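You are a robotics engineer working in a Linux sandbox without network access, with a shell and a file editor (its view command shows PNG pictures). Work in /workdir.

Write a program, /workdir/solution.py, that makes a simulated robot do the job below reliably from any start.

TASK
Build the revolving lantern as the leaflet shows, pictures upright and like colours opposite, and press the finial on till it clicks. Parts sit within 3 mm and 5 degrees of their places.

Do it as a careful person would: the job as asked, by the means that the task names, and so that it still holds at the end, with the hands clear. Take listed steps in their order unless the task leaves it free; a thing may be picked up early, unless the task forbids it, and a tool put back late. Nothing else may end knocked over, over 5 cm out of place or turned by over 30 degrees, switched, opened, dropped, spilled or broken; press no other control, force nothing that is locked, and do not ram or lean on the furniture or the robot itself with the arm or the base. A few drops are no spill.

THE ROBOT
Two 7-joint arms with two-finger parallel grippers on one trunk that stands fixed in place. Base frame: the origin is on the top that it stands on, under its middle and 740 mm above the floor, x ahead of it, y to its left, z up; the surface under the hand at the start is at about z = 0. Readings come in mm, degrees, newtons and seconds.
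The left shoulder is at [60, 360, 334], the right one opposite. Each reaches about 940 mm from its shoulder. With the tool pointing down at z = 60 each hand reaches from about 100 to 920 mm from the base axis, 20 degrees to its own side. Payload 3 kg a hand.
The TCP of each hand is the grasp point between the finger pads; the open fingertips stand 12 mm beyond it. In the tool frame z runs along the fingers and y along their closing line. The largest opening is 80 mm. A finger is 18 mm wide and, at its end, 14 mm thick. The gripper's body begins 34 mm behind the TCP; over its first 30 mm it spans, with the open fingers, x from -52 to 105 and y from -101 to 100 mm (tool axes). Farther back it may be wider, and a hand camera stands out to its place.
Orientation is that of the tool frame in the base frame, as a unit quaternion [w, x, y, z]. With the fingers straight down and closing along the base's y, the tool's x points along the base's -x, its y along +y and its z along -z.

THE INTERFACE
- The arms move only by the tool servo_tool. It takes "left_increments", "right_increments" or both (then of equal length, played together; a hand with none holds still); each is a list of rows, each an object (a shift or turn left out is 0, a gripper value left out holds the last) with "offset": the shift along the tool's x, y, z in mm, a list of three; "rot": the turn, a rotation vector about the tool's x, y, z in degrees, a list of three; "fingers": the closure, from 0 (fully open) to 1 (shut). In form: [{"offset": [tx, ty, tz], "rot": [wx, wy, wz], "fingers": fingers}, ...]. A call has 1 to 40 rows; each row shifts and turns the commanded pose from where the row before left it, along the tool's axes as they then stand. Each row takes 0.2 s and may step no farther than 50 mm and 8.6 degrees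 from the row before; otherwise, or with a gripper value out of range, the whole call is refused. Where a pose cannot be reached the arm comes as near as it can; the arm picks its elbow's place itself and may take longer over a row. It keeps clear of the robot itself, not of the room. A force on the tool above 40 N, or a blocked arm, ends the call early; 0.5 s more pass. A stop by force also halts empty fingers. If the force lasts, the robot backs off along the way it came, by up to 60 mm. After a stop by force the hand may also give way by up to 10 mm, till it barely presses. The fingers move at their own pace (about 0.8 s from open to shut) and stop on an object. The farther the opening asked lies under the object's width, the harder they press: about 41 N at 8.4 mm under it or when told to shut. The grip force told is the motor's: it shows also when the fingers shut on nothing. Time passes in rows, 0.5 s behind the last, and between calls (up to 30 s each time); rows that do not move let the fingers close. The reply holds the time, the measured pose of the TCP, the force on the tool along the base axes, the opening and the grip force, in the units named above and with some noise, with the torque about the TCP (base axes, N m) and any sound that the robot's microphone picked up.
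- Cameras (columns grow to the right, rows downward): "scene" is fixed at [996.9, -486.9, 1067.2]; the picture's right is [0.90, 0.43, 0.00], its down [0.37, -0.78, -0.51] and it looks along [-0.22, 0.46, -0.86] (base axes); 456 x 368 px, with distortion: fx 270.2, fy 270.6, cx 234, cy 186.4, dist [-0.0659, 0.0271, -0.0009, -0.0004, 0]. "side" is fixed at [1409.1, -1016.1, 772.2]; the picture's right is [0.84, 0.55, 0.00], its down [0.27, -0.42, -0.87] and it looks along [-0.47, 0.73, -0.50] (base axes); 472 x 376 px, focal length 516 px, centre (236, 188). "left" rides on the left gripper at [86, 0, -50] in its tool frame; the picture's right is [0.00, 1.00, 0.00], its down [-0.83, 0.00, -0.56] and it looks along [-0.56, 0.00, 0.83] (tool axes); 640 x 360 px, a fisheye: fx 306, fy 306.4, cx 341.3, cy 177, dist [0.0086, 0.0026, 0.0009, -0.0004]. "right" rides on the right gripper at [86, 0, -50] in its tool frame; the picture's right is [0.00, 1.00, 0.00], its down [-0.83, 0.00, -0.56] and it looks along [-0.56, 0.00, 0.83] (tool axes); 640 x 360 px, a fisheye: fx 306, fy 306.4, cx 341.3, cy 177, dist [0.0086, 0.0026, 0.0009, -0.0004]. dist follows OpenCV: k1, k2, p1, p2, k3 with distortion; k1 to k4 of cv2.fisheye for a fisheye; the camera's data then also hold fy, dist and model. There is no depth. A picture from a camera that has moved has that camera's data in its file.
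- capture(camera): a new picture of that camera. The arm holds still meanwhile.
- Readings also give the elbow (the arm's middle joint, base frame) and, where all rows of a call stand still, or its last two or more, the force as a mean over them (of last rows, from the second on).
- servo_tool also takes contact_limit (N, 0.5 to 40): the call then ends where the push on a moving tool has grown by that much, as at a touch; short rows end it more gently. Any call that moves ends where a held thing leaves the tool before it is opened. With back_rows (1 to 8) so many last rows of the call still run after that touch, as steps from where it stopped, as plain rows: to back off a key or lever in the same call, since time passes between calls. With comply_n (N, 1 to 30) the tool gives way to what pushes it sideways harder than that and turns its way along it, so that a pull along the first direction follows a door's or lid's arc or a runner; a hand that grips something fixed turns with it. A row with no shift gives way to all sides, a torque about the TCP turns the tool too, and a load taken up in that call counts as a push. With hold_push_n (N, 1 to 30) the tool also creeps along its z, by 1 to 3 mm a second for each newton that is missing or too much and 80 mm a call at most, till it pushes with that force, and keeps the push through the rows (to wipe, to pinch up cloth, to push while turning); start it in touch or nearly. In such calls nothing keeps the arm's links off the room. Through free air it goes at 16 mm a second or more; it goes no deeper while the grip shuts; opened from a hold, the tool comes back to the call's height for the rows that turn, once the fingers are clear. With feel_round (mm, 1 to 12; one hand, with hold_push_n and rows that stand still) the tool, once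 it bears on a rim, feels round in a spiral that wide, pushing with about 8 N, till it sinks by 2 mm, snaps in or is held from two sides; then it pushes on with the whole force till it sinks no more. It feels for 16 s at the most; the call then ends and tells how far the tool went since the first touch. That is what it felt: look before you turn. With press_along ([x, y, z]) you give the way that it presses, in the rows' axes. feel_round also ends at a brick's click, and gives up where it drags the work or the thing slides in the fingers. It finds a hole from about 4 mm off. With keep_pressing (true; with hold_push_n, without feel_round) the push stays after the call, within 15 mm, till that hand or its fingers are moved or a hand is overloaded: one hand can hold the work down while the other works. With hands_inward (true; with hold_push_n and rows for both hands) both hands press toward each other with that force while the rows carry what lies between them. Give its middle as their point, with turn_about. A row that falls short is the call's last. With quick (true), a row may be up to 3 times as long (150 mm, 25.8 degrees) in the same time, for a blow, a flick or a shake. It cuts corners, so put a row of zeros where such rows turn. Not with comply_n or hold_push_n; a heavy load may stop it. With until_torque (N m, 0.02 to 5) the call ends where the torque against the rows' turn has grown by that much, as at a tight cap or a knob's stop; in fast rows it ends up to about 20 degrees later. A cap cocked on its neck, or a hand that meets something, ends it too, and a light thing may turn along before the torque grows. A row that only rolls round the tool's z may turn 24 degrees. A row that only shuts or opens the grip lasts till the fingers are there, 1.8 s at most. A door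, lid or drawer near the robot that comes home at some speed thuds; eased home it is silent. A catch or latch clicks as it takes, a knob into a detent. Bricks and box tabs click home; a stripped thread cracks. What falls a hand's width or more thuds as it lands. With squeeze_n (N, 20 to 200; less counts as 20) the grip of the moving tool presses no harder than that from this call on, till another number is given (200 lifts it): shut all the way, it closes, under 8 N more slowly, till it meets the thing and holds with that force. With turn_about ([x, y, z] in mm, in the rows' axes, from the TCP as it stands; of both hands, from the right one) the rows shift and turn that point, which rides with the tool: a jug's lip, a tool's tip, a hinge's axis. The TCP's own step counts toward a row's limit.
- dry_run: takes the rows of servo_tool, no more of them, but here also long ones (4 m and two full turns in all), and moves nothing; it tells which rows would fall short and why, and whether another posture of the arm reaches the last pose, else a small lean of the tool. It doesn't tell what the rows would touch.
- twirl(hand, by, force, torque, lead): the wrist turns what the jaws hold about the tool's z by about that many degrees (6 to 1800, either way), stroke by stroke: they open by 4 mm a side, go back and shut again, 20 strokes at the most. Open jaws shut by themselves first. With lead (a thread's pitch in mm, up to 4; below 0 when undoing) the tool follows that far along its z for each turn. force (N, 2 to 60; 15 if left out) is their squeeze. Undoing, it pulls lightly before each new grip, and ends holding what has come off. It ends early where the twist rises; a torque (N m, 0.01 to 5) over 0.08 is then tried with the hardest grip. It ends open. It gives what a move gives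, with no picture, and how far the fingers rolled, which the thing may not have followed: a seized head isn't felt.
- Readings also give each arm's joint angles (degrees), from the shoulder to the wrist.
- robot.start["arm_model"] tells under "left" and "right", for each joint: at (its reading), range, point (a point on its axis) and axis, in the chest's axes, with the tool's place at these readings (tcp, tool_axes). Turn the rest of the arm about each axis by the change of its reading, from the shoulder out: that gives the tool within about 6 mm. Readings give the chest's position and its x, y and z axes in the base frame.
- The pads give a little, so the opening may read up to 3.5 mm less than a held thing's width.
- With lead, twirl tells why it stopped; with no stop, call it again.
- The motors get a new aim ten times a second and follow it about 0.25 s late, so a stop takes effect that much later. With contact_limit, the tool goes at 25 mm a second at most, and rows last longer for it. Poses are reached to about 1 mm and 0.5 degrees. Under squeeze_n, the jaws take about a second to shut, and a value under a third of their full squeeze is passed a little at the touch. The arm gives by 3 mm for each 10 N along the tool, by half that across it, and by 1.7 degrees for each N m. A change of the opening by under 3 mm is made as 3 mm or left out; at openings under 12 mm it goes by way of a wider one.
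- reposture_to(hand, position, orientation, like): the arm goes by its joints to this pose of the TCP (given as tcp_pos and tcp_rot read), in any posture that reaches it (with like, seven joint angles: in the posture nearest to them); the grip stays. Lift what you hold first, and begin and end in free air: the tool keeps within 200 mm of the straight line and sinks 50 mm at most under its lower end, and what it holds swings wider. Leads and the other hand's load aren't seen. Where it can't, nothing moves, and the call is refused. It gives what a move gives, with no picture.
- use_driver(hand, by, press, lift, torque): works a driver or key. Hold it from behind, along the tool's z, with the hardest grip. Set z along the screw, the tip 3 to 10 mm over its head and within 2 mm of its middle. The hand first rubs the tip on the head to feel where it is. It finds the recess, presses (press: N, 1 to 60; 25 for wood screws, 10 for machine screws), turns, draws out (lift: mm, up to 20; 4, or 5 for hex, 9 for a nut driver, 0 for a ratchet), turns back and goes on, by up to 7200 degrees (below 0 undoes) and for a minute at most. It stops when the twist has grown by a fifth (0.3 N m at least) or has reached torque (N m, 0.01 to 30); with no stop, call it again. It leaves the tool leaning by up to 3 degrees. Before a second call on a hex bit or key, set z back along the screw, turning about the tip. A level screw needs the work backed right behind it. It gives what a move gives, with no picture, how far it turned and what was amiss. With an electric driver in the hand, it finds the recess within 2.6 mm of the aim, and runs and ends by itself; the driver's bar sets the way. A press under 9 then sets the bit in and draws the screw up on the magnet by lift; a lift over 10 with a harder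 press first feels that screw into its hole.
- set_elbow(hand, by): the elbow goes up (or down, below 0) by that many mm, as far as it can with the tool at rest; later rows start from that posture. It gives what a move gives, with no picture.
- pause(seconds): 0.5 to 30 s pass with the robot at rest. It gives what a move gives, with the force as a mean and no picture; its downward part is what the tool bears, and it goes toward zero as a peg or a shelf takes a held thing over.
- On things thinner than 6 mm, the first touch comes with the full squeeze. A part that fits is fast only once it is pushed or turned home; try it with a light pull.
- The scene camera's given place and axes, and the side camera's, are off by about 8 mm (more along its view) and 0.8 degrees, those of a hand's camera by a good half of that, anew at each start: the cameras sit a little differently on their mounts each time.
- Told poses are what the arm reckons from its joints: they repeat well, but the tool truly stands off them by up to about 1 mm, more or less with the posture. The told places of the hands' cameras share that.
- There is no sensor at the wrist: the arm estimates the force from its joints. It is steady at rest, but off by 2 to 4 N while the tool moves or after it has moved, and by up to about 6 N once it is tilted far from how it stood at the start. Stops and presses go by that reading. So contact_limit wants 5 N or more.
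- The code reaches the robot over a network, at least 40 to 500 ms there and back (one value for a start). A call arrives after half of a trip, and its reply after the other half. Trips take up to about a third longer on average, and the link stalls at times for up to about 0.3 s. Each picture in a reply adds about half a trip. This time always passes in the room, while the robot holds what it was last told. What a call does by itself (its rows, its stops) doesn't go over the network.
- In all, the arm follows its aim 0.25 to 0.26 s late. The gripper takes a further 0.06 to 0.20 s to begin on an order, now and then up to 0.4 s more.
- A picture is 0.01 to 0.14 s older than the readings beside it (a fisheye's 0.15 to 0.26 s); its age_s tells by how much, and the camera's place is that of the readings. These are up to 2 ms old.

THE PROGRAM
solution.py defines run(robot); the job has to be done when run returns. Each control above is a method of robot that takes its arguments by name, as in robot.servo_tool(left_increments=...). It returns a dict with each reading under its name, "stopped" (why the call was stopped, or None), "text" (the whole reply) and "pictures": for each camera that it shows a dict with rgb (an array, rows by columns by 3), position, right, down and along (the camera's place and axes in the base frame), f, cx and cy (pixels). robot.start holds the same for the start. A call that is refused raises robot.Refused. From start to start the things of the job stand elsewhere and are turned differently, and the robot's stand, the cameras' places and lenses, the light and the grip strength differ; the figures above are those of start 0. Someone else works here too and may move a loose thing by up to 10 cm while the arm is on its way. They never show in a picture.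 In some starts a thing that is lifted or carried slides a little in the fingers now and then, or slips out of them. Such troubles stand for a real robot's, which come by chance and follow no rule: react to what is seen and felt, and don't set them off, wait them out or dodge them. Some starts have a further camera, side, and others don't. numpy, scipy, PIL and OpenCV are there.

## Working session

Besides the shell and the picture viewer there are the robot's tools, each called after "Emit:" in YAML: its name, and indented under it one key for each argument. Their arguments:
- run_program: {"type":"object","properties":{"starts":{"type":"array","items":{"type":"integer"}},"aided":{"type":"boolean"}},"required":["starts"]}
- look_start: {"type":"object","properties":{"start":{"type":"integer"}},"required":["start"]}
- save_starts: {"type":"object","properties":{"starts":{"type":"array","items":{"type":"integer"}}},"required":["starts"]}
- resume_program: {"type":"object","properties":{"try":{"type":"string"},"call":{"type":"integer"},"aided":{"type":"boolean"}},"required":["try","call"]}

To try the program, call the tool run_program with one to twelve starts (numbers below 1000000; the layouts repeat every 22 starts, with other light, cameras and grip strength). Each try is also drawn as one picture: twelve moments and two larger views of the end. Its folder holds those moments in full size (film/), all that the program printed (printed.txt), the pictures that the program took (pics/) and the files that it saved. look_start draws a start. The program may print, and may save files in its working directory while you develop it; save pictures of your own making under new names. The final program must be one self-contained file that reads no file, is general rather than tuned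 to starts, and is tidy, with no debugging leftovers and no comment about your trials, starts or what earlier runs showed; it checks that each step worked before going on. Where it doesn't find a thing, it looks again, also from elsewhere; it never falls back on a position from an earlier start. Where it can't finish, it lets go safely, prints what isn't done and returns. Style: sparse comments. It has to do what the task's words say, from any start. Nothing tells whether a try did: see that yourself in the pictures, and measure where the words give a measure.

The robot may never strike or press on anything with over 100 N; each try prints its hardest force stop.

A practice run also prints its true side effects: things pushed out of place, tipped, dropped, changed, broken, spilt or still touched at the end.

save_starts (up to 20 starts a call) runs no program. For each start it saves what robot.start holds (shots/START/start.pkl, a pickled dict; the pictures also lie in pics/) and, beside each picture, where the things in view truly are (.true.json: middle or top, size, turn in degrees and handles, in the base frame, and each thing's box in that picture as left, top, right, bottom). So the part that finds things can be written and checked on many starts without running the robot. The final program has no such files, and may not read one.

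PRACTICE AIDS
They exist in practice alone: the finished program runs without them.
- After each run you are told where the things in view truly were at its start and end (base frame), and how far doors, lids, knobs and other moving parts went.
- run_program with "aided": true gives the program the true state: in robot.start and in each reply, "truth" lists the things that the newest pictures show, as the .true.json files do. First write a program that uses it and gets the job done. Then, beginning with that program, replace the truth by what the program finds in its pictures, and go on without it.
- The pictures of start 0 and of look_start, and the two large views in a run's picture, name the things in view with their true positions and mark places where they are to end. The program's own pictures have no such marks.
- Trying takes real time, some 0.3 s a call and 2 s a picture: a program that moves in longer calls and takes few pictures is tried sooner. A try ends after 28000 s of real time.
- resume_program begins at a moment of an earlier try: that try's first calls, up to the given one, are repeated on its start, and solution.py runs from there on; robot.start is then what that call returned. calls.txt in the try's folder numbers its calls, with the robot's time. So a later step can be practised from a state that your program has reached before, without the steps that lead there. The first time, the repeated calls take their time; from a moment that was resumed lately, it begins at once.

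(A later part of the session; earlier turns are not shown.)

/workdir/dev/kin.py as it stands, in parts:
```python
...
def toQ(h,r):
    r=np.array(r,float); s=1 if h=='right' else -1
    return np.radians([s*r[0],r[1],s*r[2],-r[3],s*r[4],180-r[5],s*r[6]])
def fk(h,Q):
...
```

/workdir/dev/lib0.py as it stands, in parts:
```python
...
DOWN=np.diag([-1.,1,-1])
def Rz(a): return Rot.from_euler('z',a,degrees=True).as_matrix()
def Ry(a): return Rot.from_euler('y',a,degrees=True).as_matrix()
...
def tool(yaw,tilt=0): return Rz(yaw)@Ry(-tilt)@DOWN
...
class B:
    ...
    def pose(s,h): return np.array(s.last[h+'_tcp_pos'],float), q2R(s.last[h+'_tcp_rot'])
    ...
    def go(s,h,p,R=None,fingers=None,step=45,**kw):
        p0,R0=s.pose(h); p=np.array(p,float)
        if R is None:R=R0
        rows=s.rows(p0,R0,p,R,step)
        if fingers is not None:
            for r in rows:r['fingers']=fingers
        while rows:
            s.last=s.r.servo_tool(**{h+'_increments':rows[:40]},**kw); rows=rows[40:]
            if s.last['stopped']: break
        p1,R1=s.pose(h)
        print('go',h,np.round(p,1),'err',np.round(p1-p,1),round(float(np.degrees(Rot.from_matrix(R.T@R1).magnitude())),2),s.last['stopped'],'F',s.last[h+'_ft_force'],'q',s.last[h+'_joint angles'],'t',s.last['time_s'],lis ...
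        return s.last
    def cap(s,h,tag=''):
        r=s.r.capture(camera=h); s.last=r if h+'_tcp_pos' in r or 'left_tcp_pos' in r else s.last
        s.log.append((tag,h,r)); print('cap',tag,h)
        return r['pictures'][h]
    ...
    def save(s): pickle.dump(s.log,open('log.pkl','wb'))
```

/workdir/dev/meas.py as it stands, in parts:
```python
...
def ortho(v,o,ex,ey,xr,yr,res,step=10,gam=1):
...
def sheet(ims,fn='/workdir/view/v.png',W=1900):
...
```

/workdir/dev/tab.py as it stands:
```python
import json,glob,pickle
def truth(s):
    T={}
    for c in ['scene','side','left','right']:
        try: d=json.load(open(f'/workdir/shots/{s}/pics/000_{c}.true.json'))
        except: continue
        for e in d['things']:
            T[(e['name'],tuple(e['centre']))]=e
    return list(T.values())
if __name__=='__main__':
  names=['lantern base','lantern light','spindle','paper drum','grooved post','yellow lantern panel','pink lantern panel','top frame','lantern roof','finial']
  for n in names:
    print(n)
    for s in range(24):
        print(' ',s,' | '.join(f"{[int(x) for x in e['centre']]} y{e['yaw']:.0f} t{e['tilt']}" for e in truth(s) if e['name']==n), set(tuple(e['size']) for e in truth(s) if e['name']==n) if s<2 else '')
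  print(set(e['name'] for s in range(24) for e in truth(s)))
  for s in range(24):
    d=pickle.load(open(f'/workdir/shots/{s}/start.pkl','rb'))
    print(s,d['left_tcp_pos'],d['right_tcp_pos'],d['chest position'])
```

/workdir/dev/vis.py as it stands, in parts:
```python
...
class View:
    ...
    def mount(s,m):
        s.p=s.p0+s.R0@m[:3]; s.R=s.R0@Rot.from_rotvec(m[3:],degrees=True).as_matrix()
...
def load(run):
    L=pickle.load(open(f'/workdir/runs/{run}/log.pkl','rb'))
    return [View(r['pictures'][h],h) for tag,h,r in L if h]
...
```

View /workdir/view/v.png

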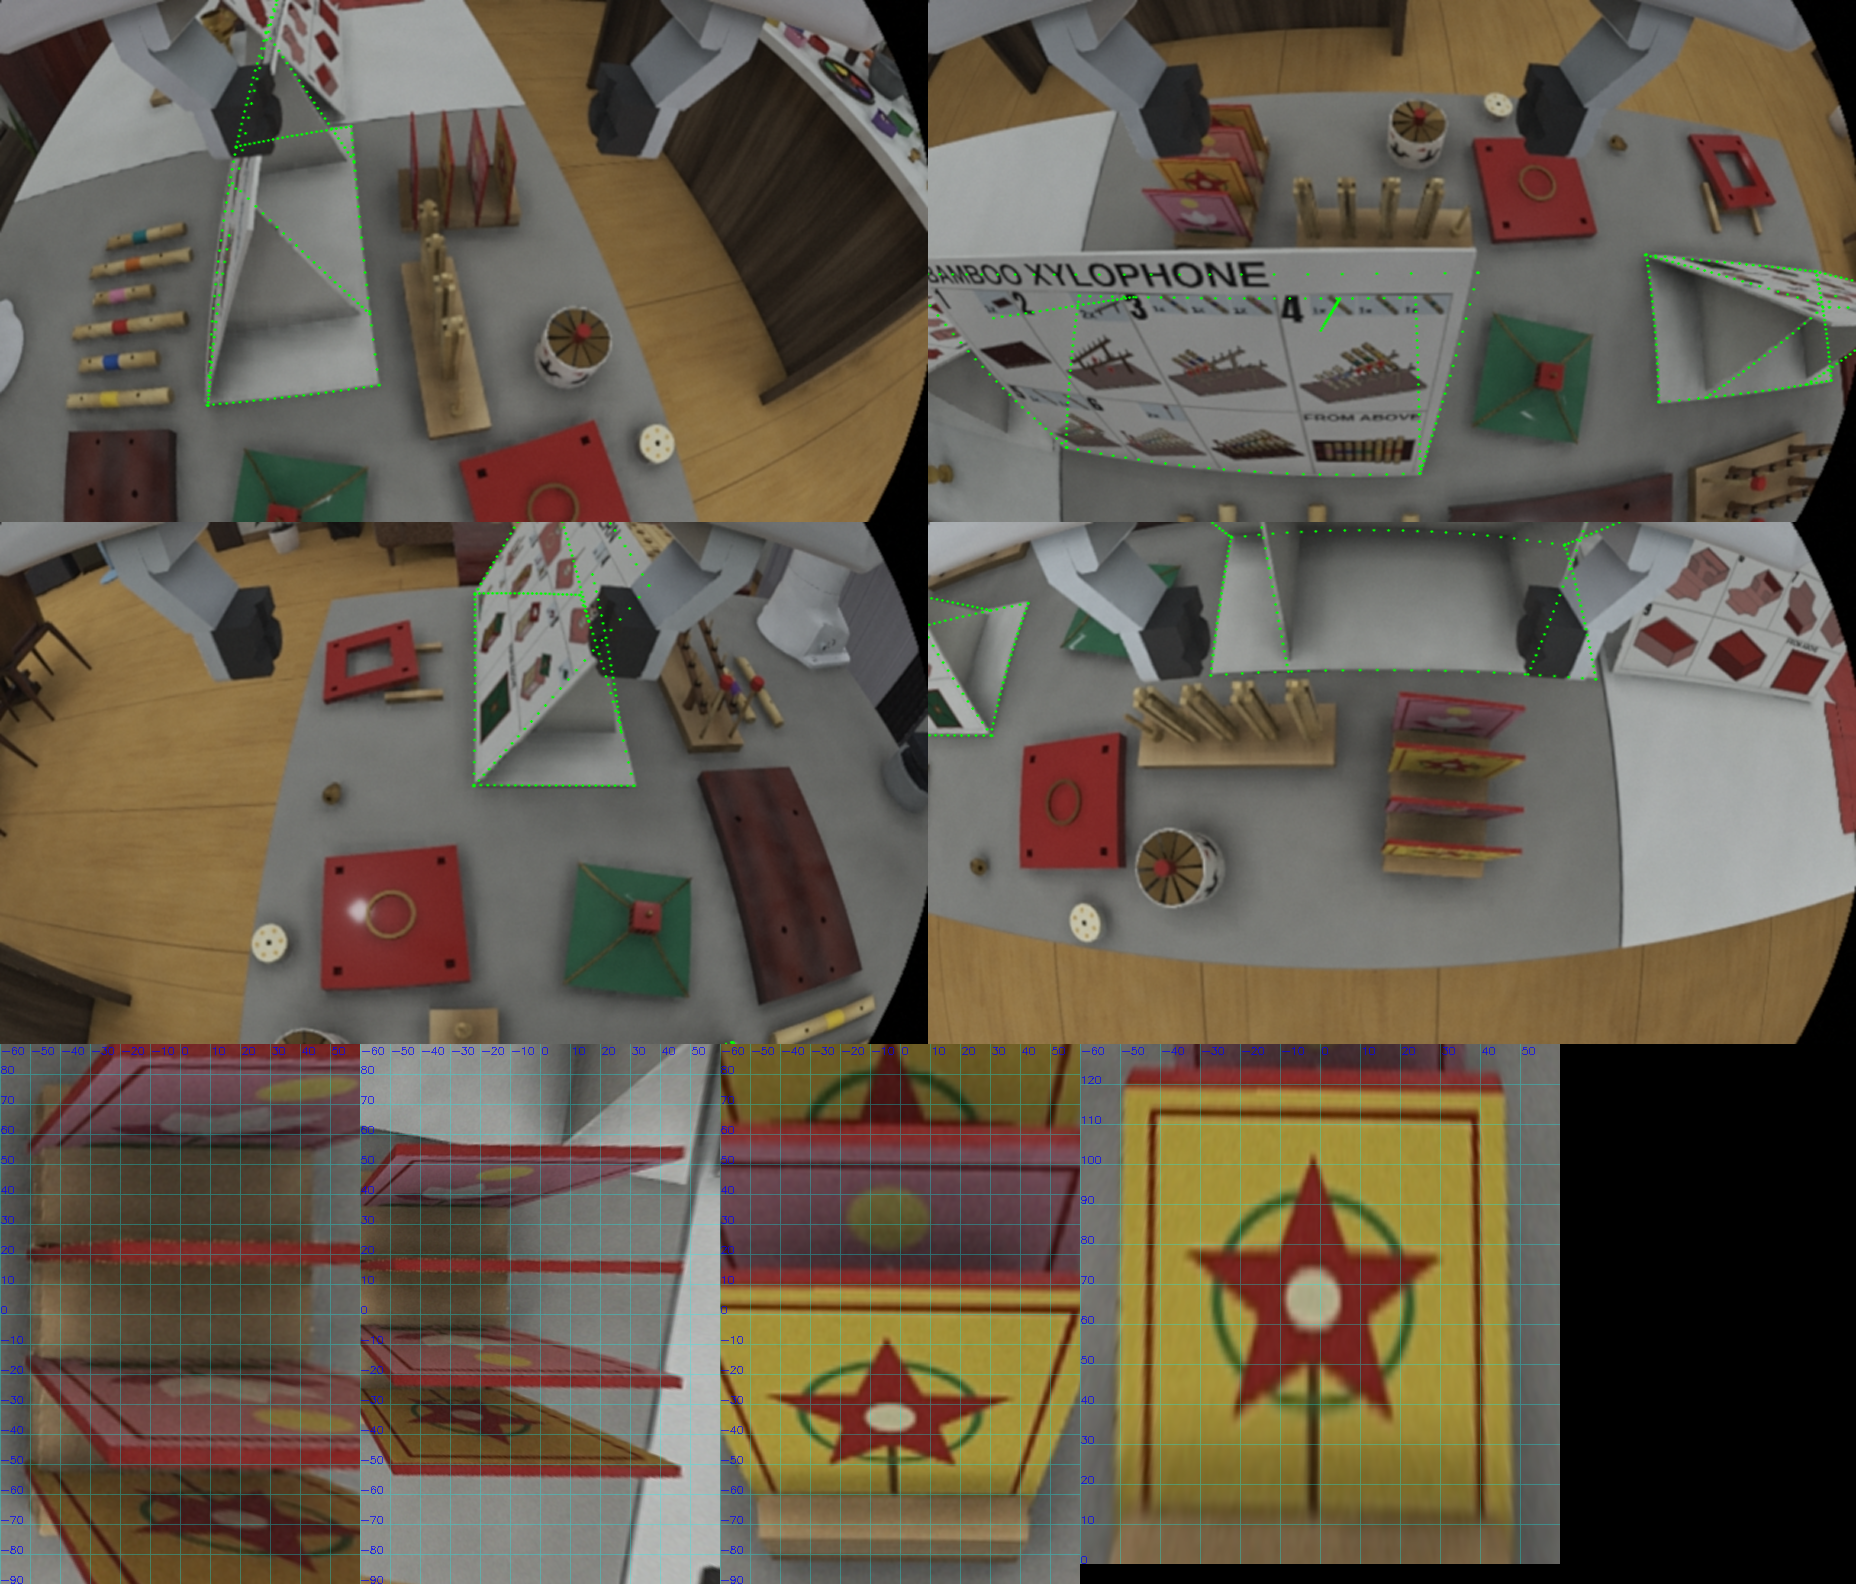

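```bash
cd /workdir; sed -i "s/print('go'/self_log('go'/; s/; print('cap',tag,h)//" dev/lib0.py; cat >> dev/lib0.py <<'E'
def self_log(*a):
    print(*a,file=open('log.txt','a'))
def T(psi,tau,spin): return Rz(psi)@Ry(-tau)@DOWN@Rz(-spin)
E
cat dev/lib0.py > solution.py; cat >> solution.py <<'E'
def run(robot):
    b=B(robot)
    for h in ('right','left'):
        p,R=b.pose(h); b.go(h,[p[0],p[1],420])
    b.go('right',[500,-450,430],tool(0,0))
    b.go('left',[600,400,430],tool(0,0))
    b.last=robot.reposture_to(hand='left',position=[780,300,300],orientation=[0,0,1,0],like=[5,30,0,80,0,70,5])
    self_log(b.last['text'])
    b.go('left',[850,305,160],tool(0,8)); b.cap('scene'); b.cap('side')
    for z in (130,110,90,70,55,40):
        r=b.go('left',[850,305,z],tool(0,8),contact_limit=8)
        r=robot.pause(seconds=.5); self_log(r['left_ft_force'],r['left_moment'],r.get('sound'))
        if b.last['stopped']: break
    b.cap('scene'); b.cap('side')
    b.go('left',[850,305,200],tool(0,8))
    b.go('left',[750,305,400],tool(0,0))
    b.go('left',[750,305,400],tool(90,0),fingers=0.6)
    b.go('left',[615,300,330],tool(90,0)); b.cap('left')
    b.go('left',[615,300,255],tool(90,0),contact_limit=8); b.cap('left')
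    r=b.go('left',[585,300,255],tool(90,0),contact_limit=10); b.cap('left')
    r=robot.pause(seconds=.5); self_log(r['left_ft_force'],r['left_moment'],r.get('sound'));b.cap('scene'); b.cap('side')
    p,R=b.pose('left')
    b.go('left',[615,300,255],tool(90,0),contact_limit=10)
    b.go('left',[615,300,400],tool(90,0)); b.cap('left')
    b.save()
E
```

```text
(no output)
```

Emit:
run_program:
  starts: [16]

```text
start 16: the program ran to its end; ended at 44 s after 33 calls; force stops 0; side effects: none; picture: runs/007_start16/film.png
truly, at the start (base frame, mm): lantern base middle [627.0, 5.0, 11.0], turned -3.0 degrees; lantern light middle [852.0, 305.0, 9.0], turned 28.0 degrees; spindle middle [741.0, 156.0, 47.0], turned 101.0 degrees; paper drum middle [880.0, 85.0, 36.0], turned 101.0 degrees; grooved post middle [733.0, 196.0, 73.0], turned 101.0 degrees; grooved post middle [725.0, 235.0, 73.0], turned 101.0 degrees; grooved post middle [717.0, 274.0, 73.0], turned 101.0 degrees; grooved post middle [709.0, 313.0, 73.0], turned 101.0 degrees; yellow lantern panel middle [826.0, 426.0, 63.0], turned 99.0 degrees; pink lantern panel middle [792.0, 420.0, 63.0], turned 99.0 degrees; yellow lantern panel middle [755.0, 415.0, 63.0], turned 99.0 degrees; pink lantern panel middle [717.0, 409.0, 63.0], turned 99.0 degrees; top frame middle [807.0, -414.0, 14.0], turned -134.0 degrees; lantern roof middle [751.0, -187.0, 31.0], turned 64.0 degrees; finial middle [867.0, -242.0, 9.0], turned -133.0 degrees; beater middle [405.0, -194.0, 63.0], turned -90.0 degrees
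truly, at the end (base frame, mm): lantern base middle [627.0, 5.0, 11.0], turned -3.0 degrees; lantern light middle [852.0, 305.0, 9.0], turned 28.0 degrees; spindle middle [741.0, 156.0, 47.0], turned 101.0 degrees; paper drum middle [880.0, 85.0, 36.0], turned 101.0 degrees; grooved post middle [733.0, 196.0, 73.0], turned 101.0 degrees; grooved post middle [725.0, 235.0, 73.0], turned 101.0 degrees; grooved post middle [717.0, 274.0, 73.0], turned 101.0 degrees; grooved post middle [709.0, 313.0, 73.0], turned 101.0 degrees; yellow lantern panel middle [826.0, 426.0, 63.0], turned 99.0 degrees; pink lantern panel middle [792.0, 420.0, 63.0], turned 99.0 degrees; yellow lantern panel middle [755.0, 415.0, 63.0], turned 99.0 degrees; pink lantern panel middle [717.0, 409.0, 63.0], turned 99.0 degrees; top frame middle [807.0, -414.0, 14.0], turned -134.0 degrees; lantern roof middle [751.0, -187.0, 31.0], turned 64.0 degrees; finial middle [867.0, -242.0, 9.0], turned -133.0 degrees; xylophone leaflet middle [557.0, 378.0, 133.0], turned -90.0 degrees
```

```bash
cd /workdir; cat runs/007_start16/log.txt | cut -c1-200 | grep -v '^right\|^chest'; cd dev; cat > m4.py <<'E'
from meas import *
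L=pickle.load(open('/workdir/runs/007_start16/log.pkl','rb'))
ims=[]
for i,(t,h,r) in enumerate(L):
    im=r['pictures'][h]['rgb'][:,:,::-1]
    if h=='left': ims.append(im[::-1,::-1])
    elif i>1: ims.append(cv2.resize(im[:260,100:400],None,fx=2,fy=2,interpolation=cv2.INTER_CUBIC))
sheet(ims,W=1930)
E
python3 m4.py
```

```text
go right [ 591.2 -153.9  420. ] err [-0.8 -0.3  0.1] 0.0 None F [-1.0, 1.5, -1.4] q [16.0, 1.1, 5.2, 104.1, -0.1, 74.7, 21.4] t 1.2 []
go left [341.9 670.9 420. ] err [-0.1 -0.2  0.3] 0.0 None F [-0.8, -1.4, 0.1] q [-47.3, -25.3, -0.4, 131.4, -0.2, 73.8, -47.6] t 2.9 []
go right [ 500. -450.  430.] err [1.5 0.4 1. ] 0.11 None F [0.1, 0.7, -0.3] q [2.3, -20.3, -11.9, 125.0, -4.2, 74.9, -7.8] t 5.7 []
go left [600. 400. 430.] err [-0.2  1.1  0. ] 0.0 None F [0.7, -2.1, 0.1] q [-32.3, -4.3, 27.0, 108.6, 2.1, 75.3, -5.9] t 8.9 []
time_s: 10.9
left_tcp_pos: [779.9, 300.8, 299.5]
left_tcp_rot: [-0.002, 0.001, 1.0, 0.0]
left_ft_force: [0.5, -0.1, 0.4]
left_moment: [-0.07, 0.03, -0.04]
left_finger_gap: 80.2
left_gripper_force: 0.0
left_joint angles: [4.5, 33.9, 0.2, 74.6, -0.1, 71.7, 4.6]
left_elbow: [303.9, 339.8, 550.1]
go left [850. 305. 160.] err [ 0.6 -0.3  0.8] 0.22 None F [-0.5, -1.6, 1.0] q [4.2, 51.9, -0.2, 66.7, -0.6, 53.4, 4.4] t 12.4 []
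go left [850. 305. 130.] err [ 0.1 -0.2  0.7] 0.29 None F [0.1, -2.0, 1.0] q [4.3, 54.2, -0.2, 67.2, -0.7, 50.5, 4.5] t 15.6 []
[-0.1, -1.6, 1.2] [0.09, -0.02, -0.11] None
go left [850. 305. 110.] err [-0.4  0.  -0.2] 0.25 None F [-0.7, -2.0, 2.1] q [4.1, 56.2, 0.0, 66.6, -0.4, 49.4, 4.3] t 18.2 []
[-0.8, -2.2, 1.9] [0.24, -0.03, 0.01] None
go left [850. 305.  90.] err [ 0.6  0.5 -0.2] 0.25 None F [-0.4, -2.3, 0.9] q [4.0, 58.4, 0.0, 65.6, -0.4, 48.1, 4.3] t 20.8 []
[-0.4, -2.4, 1.0] [0.14, -0.02, 0.15] None
go left [850. 305.  70.] err [ 0.9 -0.4 13.9] 0.47 stopped in row 1 (left hand): the force on the tool changed by as much as was asked; the commanded pose now lies on the row's line, as far along as t
[-0.8, -2.4, 0.1] [0.14, -0.17, -0.04] None
go left [850. 305. 200.] err [-0.6  1.2 -0.4] 0.59 None F [0.0, -2.2, 0.7] q [4.0, 48.8, -0.1, 66.3, -0.2, 56.8, 4.6] t 26.6 []
go left [750. 305. 400.] err [-0.1  0.2  0.7] 0.2 None F [2.3, -0.9, 1.6] q [4.4, 26.0, 0.3, 72.4, -0.2, 81.7, 4.7] t 28.2 []
go left [750. 305. 400.] err [ 1.1 -0.5 -0.3] 0.16 None F [0.3, -0.7, 0.1] q [12.8, 26.5, -11.2, 72.3, 5.1, 81.7, 91.8] t 31.3 []
go left [615. 300. 330.] err [-1.1  0.4 -0.2] 0.44 None F [1.7, -1.6, 0.1] q [16.8, 1.7, -10.7, 116.9, 0.3, 61.3, 95.5] t 32.8 []
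go left [615. 300. 255.] err [-0.3  0.1  0. ] 0.08 None F [-0.7, -1.3, 1.9] q [16.4, 6.8, -10.4, 122.0, 1.6, 51.3, 95.2] t 36.7 []
go left [585. 300. 255.] err [ 1.1 -0.3  0.3] 0.08 None F [2.4, -2.3, 1.7] q [16.7, 2.2, -10.2, 127.9, 0.5, 49.9, 96.3] t 38.8 []
[2.1, -2.1, 1.5] [0.22, 0.11, -0.02] None
go left [615. 300. 255.] err [-0.8 -0.1  0.6] 0.18 None F [-2.3, 0.6, 2.7] q [16.2, 6.8, -10.2, 122.0, 1.6, 51.6, 95.2] t 42.5 []
go left [615. 300. 400.] err [0.1 0.7 0.2] 0.18 None F [-0.7, -2.3, 1.8] q [16.0, -0.4, -9.8, 108.9, 0.0, 71.7, 96.3] t 44.2 []
```

View /workdir/view/v.png

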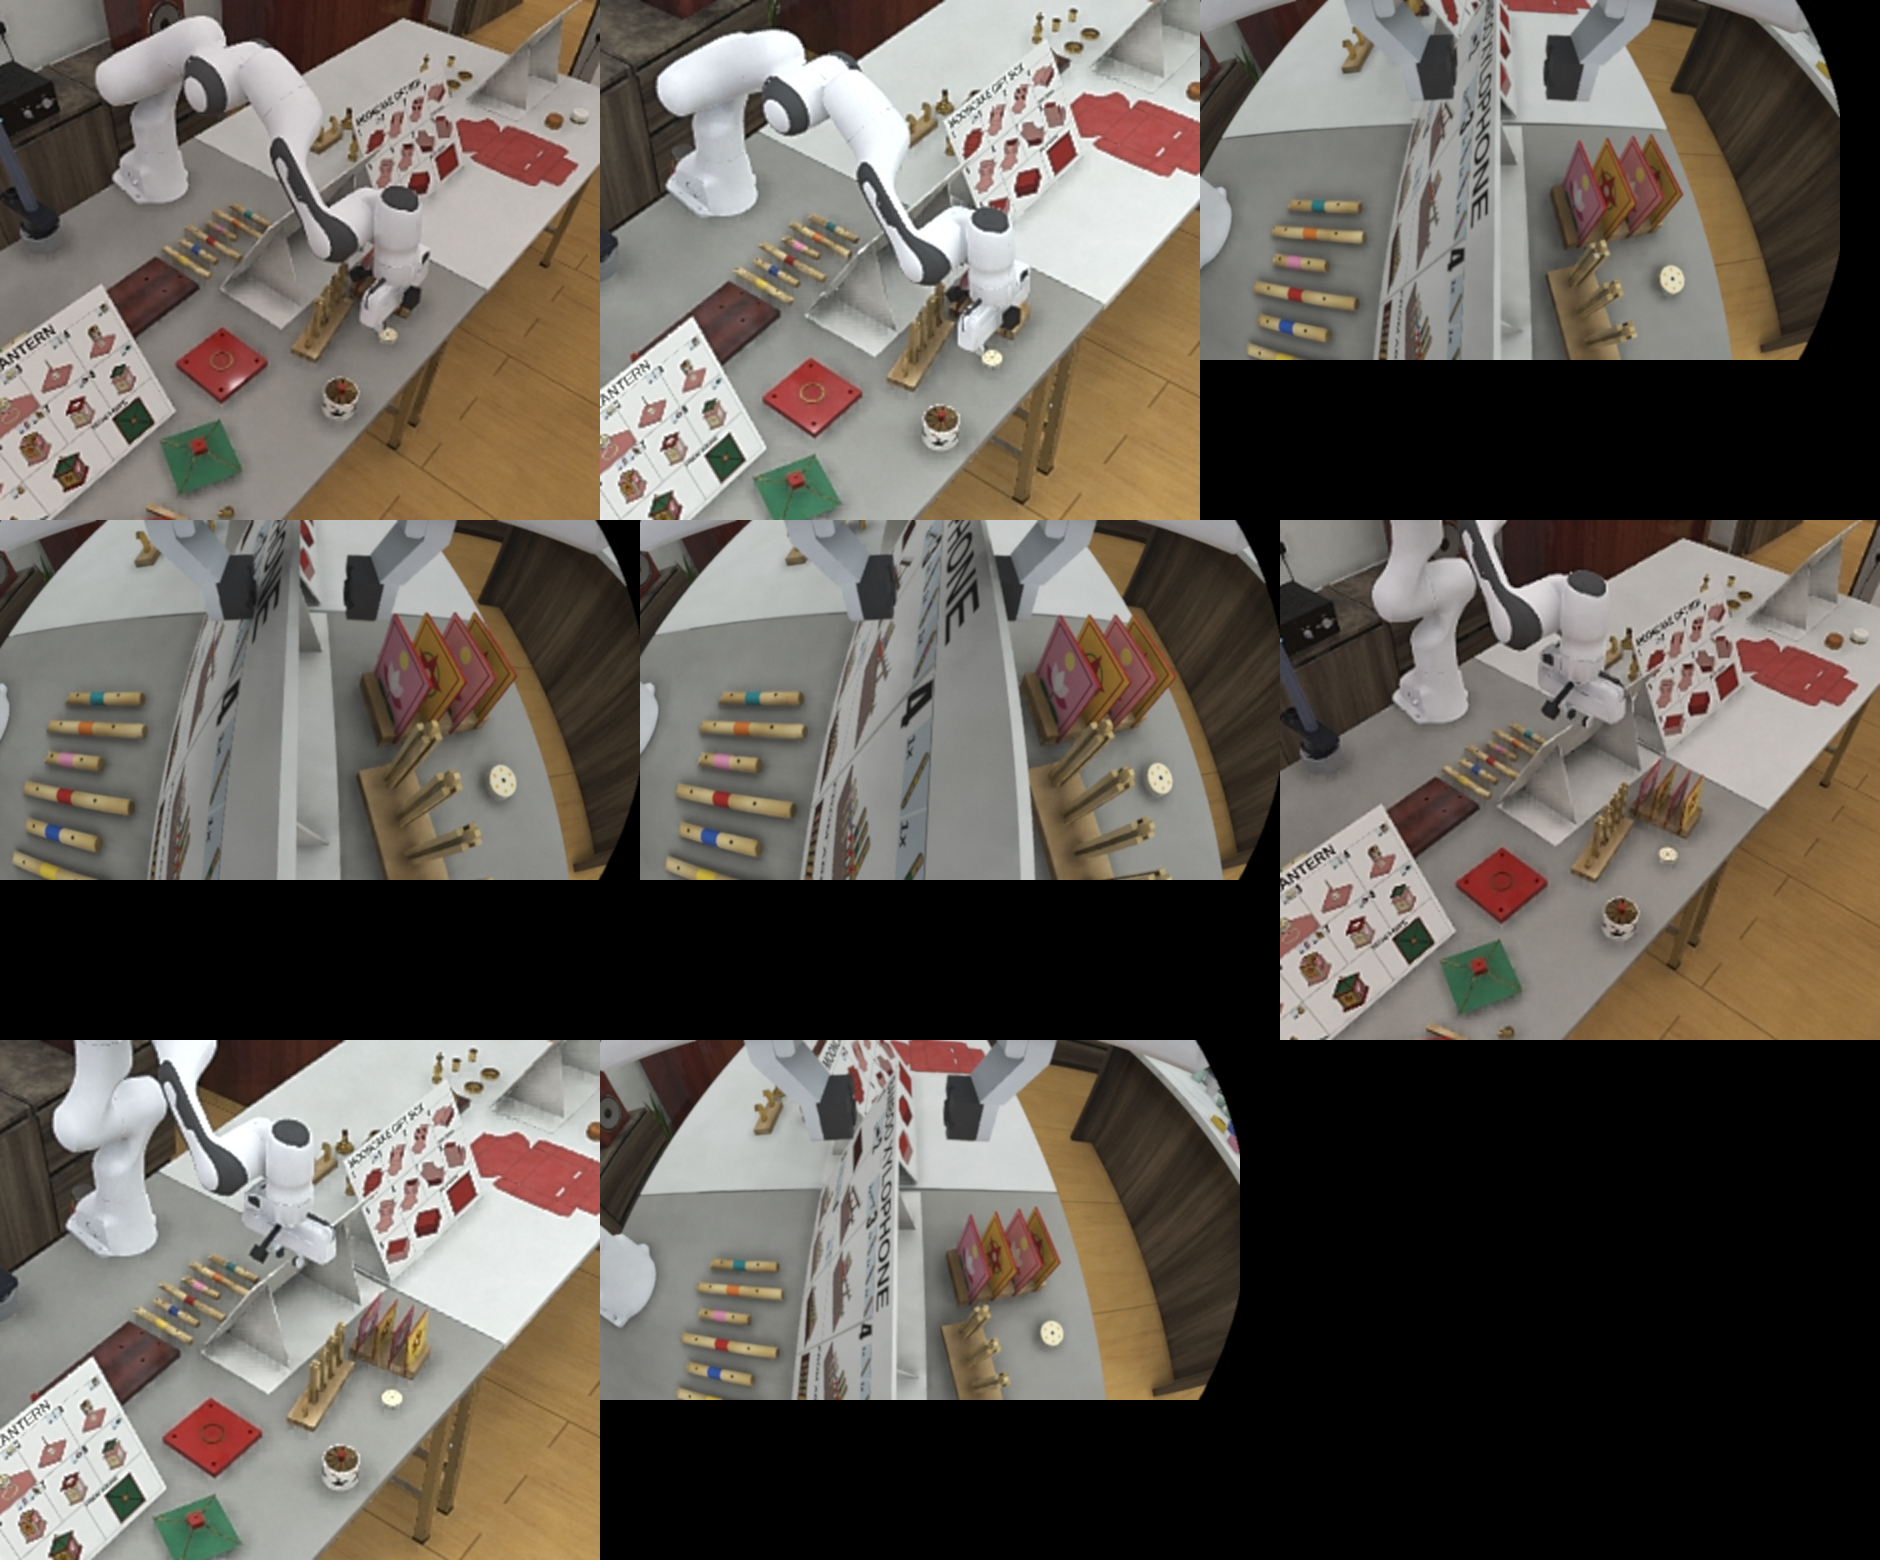

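```bash
cd /workdir; cat dev/lib0.py > solution.py; cat >> solution.py <<'E'
def run(robot):
    b=B(robot)
    def cap():
        r=robot.pause(seconds=0.5); b.last=r
        b.cap('right','arm'); b.log[-1][2].update({k:v for k,v in r.items() if k!='pictures'})
    for h in ('right','left'):
        p,R=b.pose(h); b.go(h,[p[0],p[1],420])
    b.go('left',[600,400,430],tool(0,0))
    b.last=robot.reposture_to(hand='left',position=[700,250,380],orientation=[0,0,1,0],like=[9,20,0,90,0,70,9])
    b.go('right',[650,-250,450],tool(0,0))
    b.go('right',[650,-150,480],T(90,56,0)); cap()
    b.go('right',[660,-10,470],T(90,56,0)); cap()
    b.go('right',[660,-100,470],T(90,56,0))
    b.go('left',[700,250,380],tool(-90,0)); b.go('right',[680,-10,470],T(90,56,0)); cap()
    b.go('right',[660,-100,470],T(90,56,0))
    b.go('left',[700,250,380],tool(0,0)); b.go('left',[700,250,380],tool(90,0)); b.go('right',[680,-10,470],T(90,56,0)); cap()
    b.go('right',[480,-120,600],T(90,56,0)); cap()
    b.save()
E
```

```text
(no output)
```

Emit:
run_program:
  starts: [0]

```text
start 0: the program ran to its end; ended at 42 s after 25 calls; force stops 0; side effects: none; picture: runs/008_start0/film.png
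truly, at the start (base frame, mm): lantern base middle [571.0, 37.0, 11.0], turned 76.0 degrees; lantern light middle [854.0, 60.0, 9.0], turned 71.0 degrees; spindle middle [762.0, 134.0, 47.0], turned 79.0 degrees; paper drum middle [709.0, -18.0, 36.0], turned -92.0 degrees; grooved post middle [769.0, 173.0, 73.0], turned 79.0 degrees; grooved post middle [777.0, 212.0, 73.0], turned 79.0 degrees; grooved post middle [784.0, 252.0, 73.0], turned 79.0 degrees; grooved post middle [792.0, 291.0, 73.0], turned 79.0 degrees; yellow lantern panel middle [813.0, 439.0, 63.0], turned 100.0 degrees; pink lantern panel middle [779.0, 433.0, 63.0], turned 100.0 degrees; yellow lantern panel middle [742.0, 427.0, 63.0], turned 100.0 degrees; pink lantern panel middle [705.0, 421.0, 63.0], turned 100.0 degrees; top frame middle [827.0, -371.0, 16.0], turned -76.0 degrees; lantern roof middle [762.0, -202.0, 31.0], turned 88.0 degrees; finial middle [905.0, -173.0, 9.0], turned 166.0 degrees; beater middle [405.0, -194.0, 63.0], turned -90.0 degrees
truly, at the end (base frame, mm): lantern base middle [571.0, 37.0, 11.0], turned 76.0 degrees; lantern light middle [854.0, 60.0, 9.0], turned 71.0 degrees; spindle middle [762.0, 134.0, 47.0], turned 79.0 degrees; paper drum middle [709.0, -18.0, 36.0], turned -92.0 degrees; grooved post middle [769.0, 173.0, 73.0], turned 79.0 degrees; grooved post middle [777.0, 212.0, 73.0], turned 79.0 degrees; grooved post middle [784.0, 252.0, 73.0], turned 79.0 degrees; grooved post middle [792.0, 291.0, 73.0], turned 79.0 degrees; yellow lantern panel middle [813.0, 439.0, 63.0], turned 100.0 degrees; pink lantern panel middle [779.0, 433.0, 63.0], turned 100.0 degrees; yellow lantern panel middle [742.0, 427.0, 63.0], turned 100.0 degrees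; pink lantern panel middle [705.0, 421.0, 63.0], turned 100.0 degrees; top frame middle [827.0, -371.0, 16.0], turned -76.0 degrees; lantern roof middle [762.0, -202.0, 31.0], turned 88.0 degrees; finial middle [905.0, -173.0, 9.0], turned 166.0 degrees; xylophone leaflet middle [559.0, 380.0, 133.0], turned -90.0 degrees
```

```bash
cd /workdir/dev; cat > m5.py <<'E'
from meas import *
from kin import *
L=pickle.load(open('/workdir/runs/008_start0/log.pkl','rb'))
V=load('008_start0'); M=pickle.load(open('/workdir/runs/005_start0/M.pkl','rb'))
for v in V: v.mount(M['right'])
F=[fk('left',toQ('left',r['left_joint angles']))[0] for t,h,r in L]
T=F[1][7]
ims=[ortho(V[1],T[:3,3],T[:3,0],-T[:3,2],(-110,130),(-20,230),2.5,20,.8)]
T=F[2][7]
ims+=[ortho(V[2],T[:3,3]+T[:3,0]*0,T[:3,1],-T[:3,2],(-125,125),(-20,230),2.5,20,.8)]
T=F[3][7]
ims+=[ortho(V[3],T[:3,3]+T[:3,0]*0,T[:3,1],-T[:3,2],(-125,125),(-20,230),2.5,20,.8)]
T=F[4][4]
print(T.round(2))
ims+=[ortho(V[4],T[:3,3]+T[:3,1]*85,T[:3,2],T[:3,0],(-330,100),(-100,100),2.2,20,.8)]
ims+=[V[4].rgb[::-1,::-1,::-1]]
sheet(ims)
E
python3 m5.py
```

```text
[[-2.7000e-01  1.4000e-01  9.5000e-01  6.1358e+02]
 [ 3.0000e-02  9.9000e-01 -1.3000e-01  2.6331e+02]
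 [-9.6000e-01 -0.0000e+00 -2.7000e-01  5.8739e+02]
 [ 0.0000e+00  0.0000e+00  0.0000e+00  1.0000e+00]]
```

View /workdir/view/v.png

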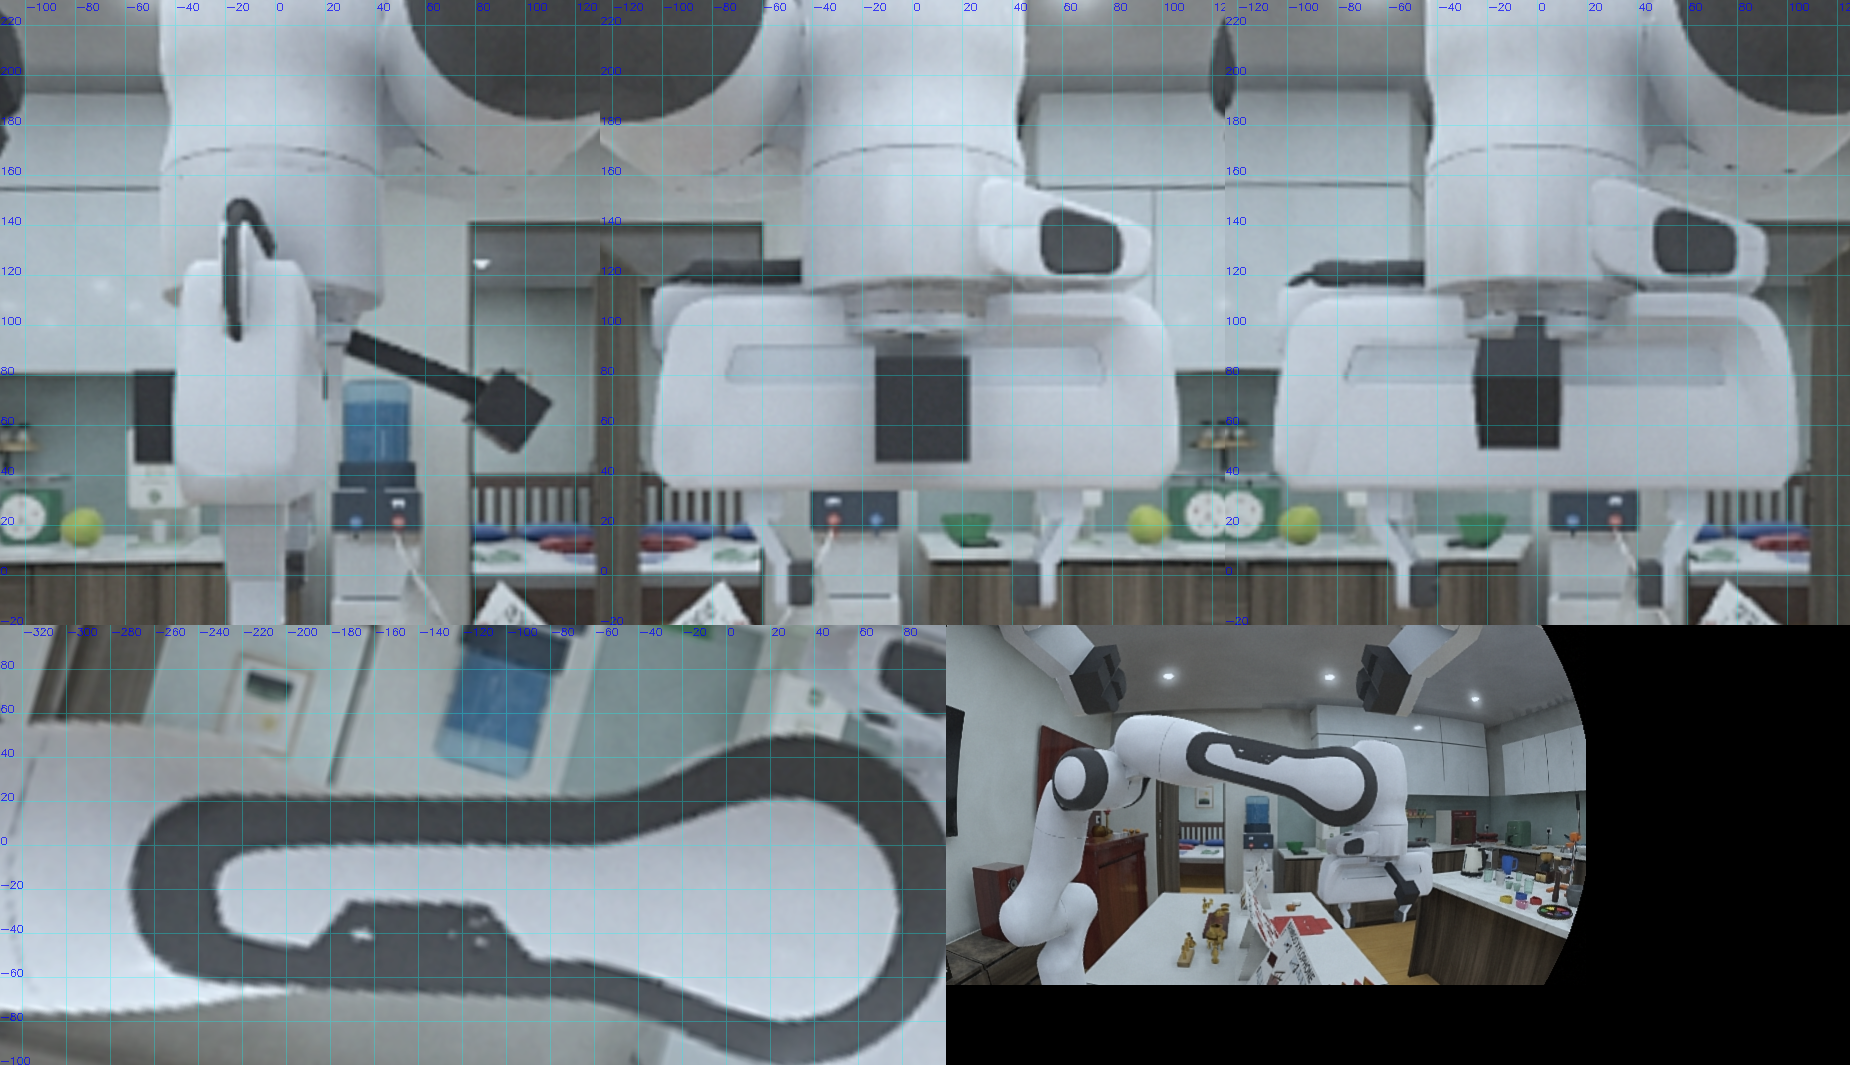

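```bash
cd /workdir
cat dev/lib0.py > solution.py; cat >> solution.py <<'E'
def run(robot):
    b=B(robot)
    for h,s in (('right',1),('left',-1)):
        p,R=b.pose(h); b.go(h,[p[0],p[1],420])
    for h,s in (('right',1),('left',-1)):
        b.go(h,[500,-450*s,430],tool(0,0))
    for h,s in (('right',1),('left',-1)):
        for p,psi,tau,spin in (((700,-200,380),0,0,-80),((600,-330,400),0,-15,0),((720,-480,370),0,0,90),((720,-160,370),10,5,80),((790,-110,330),15,25,165),((790,-430,330),0,25,180),((700,-400,400),0,0,90),((500,-450,430),0,0,0)):
            if h=='left' and p==(700,-400,400): break
            b.go(h,[p[0],p[1]*s,p[2]],T(psi*s,tau,spin*s))
            if p[2]<430 and p!=(700,-400,400):
                b.cap(h,'survey'); b.log[-1][2].update({k:v for k,v in b.last.items() if k!='pictures'})
    b.log.append(('start',None,robot.start))
    b.save()
E
```

```text
(no output)
```

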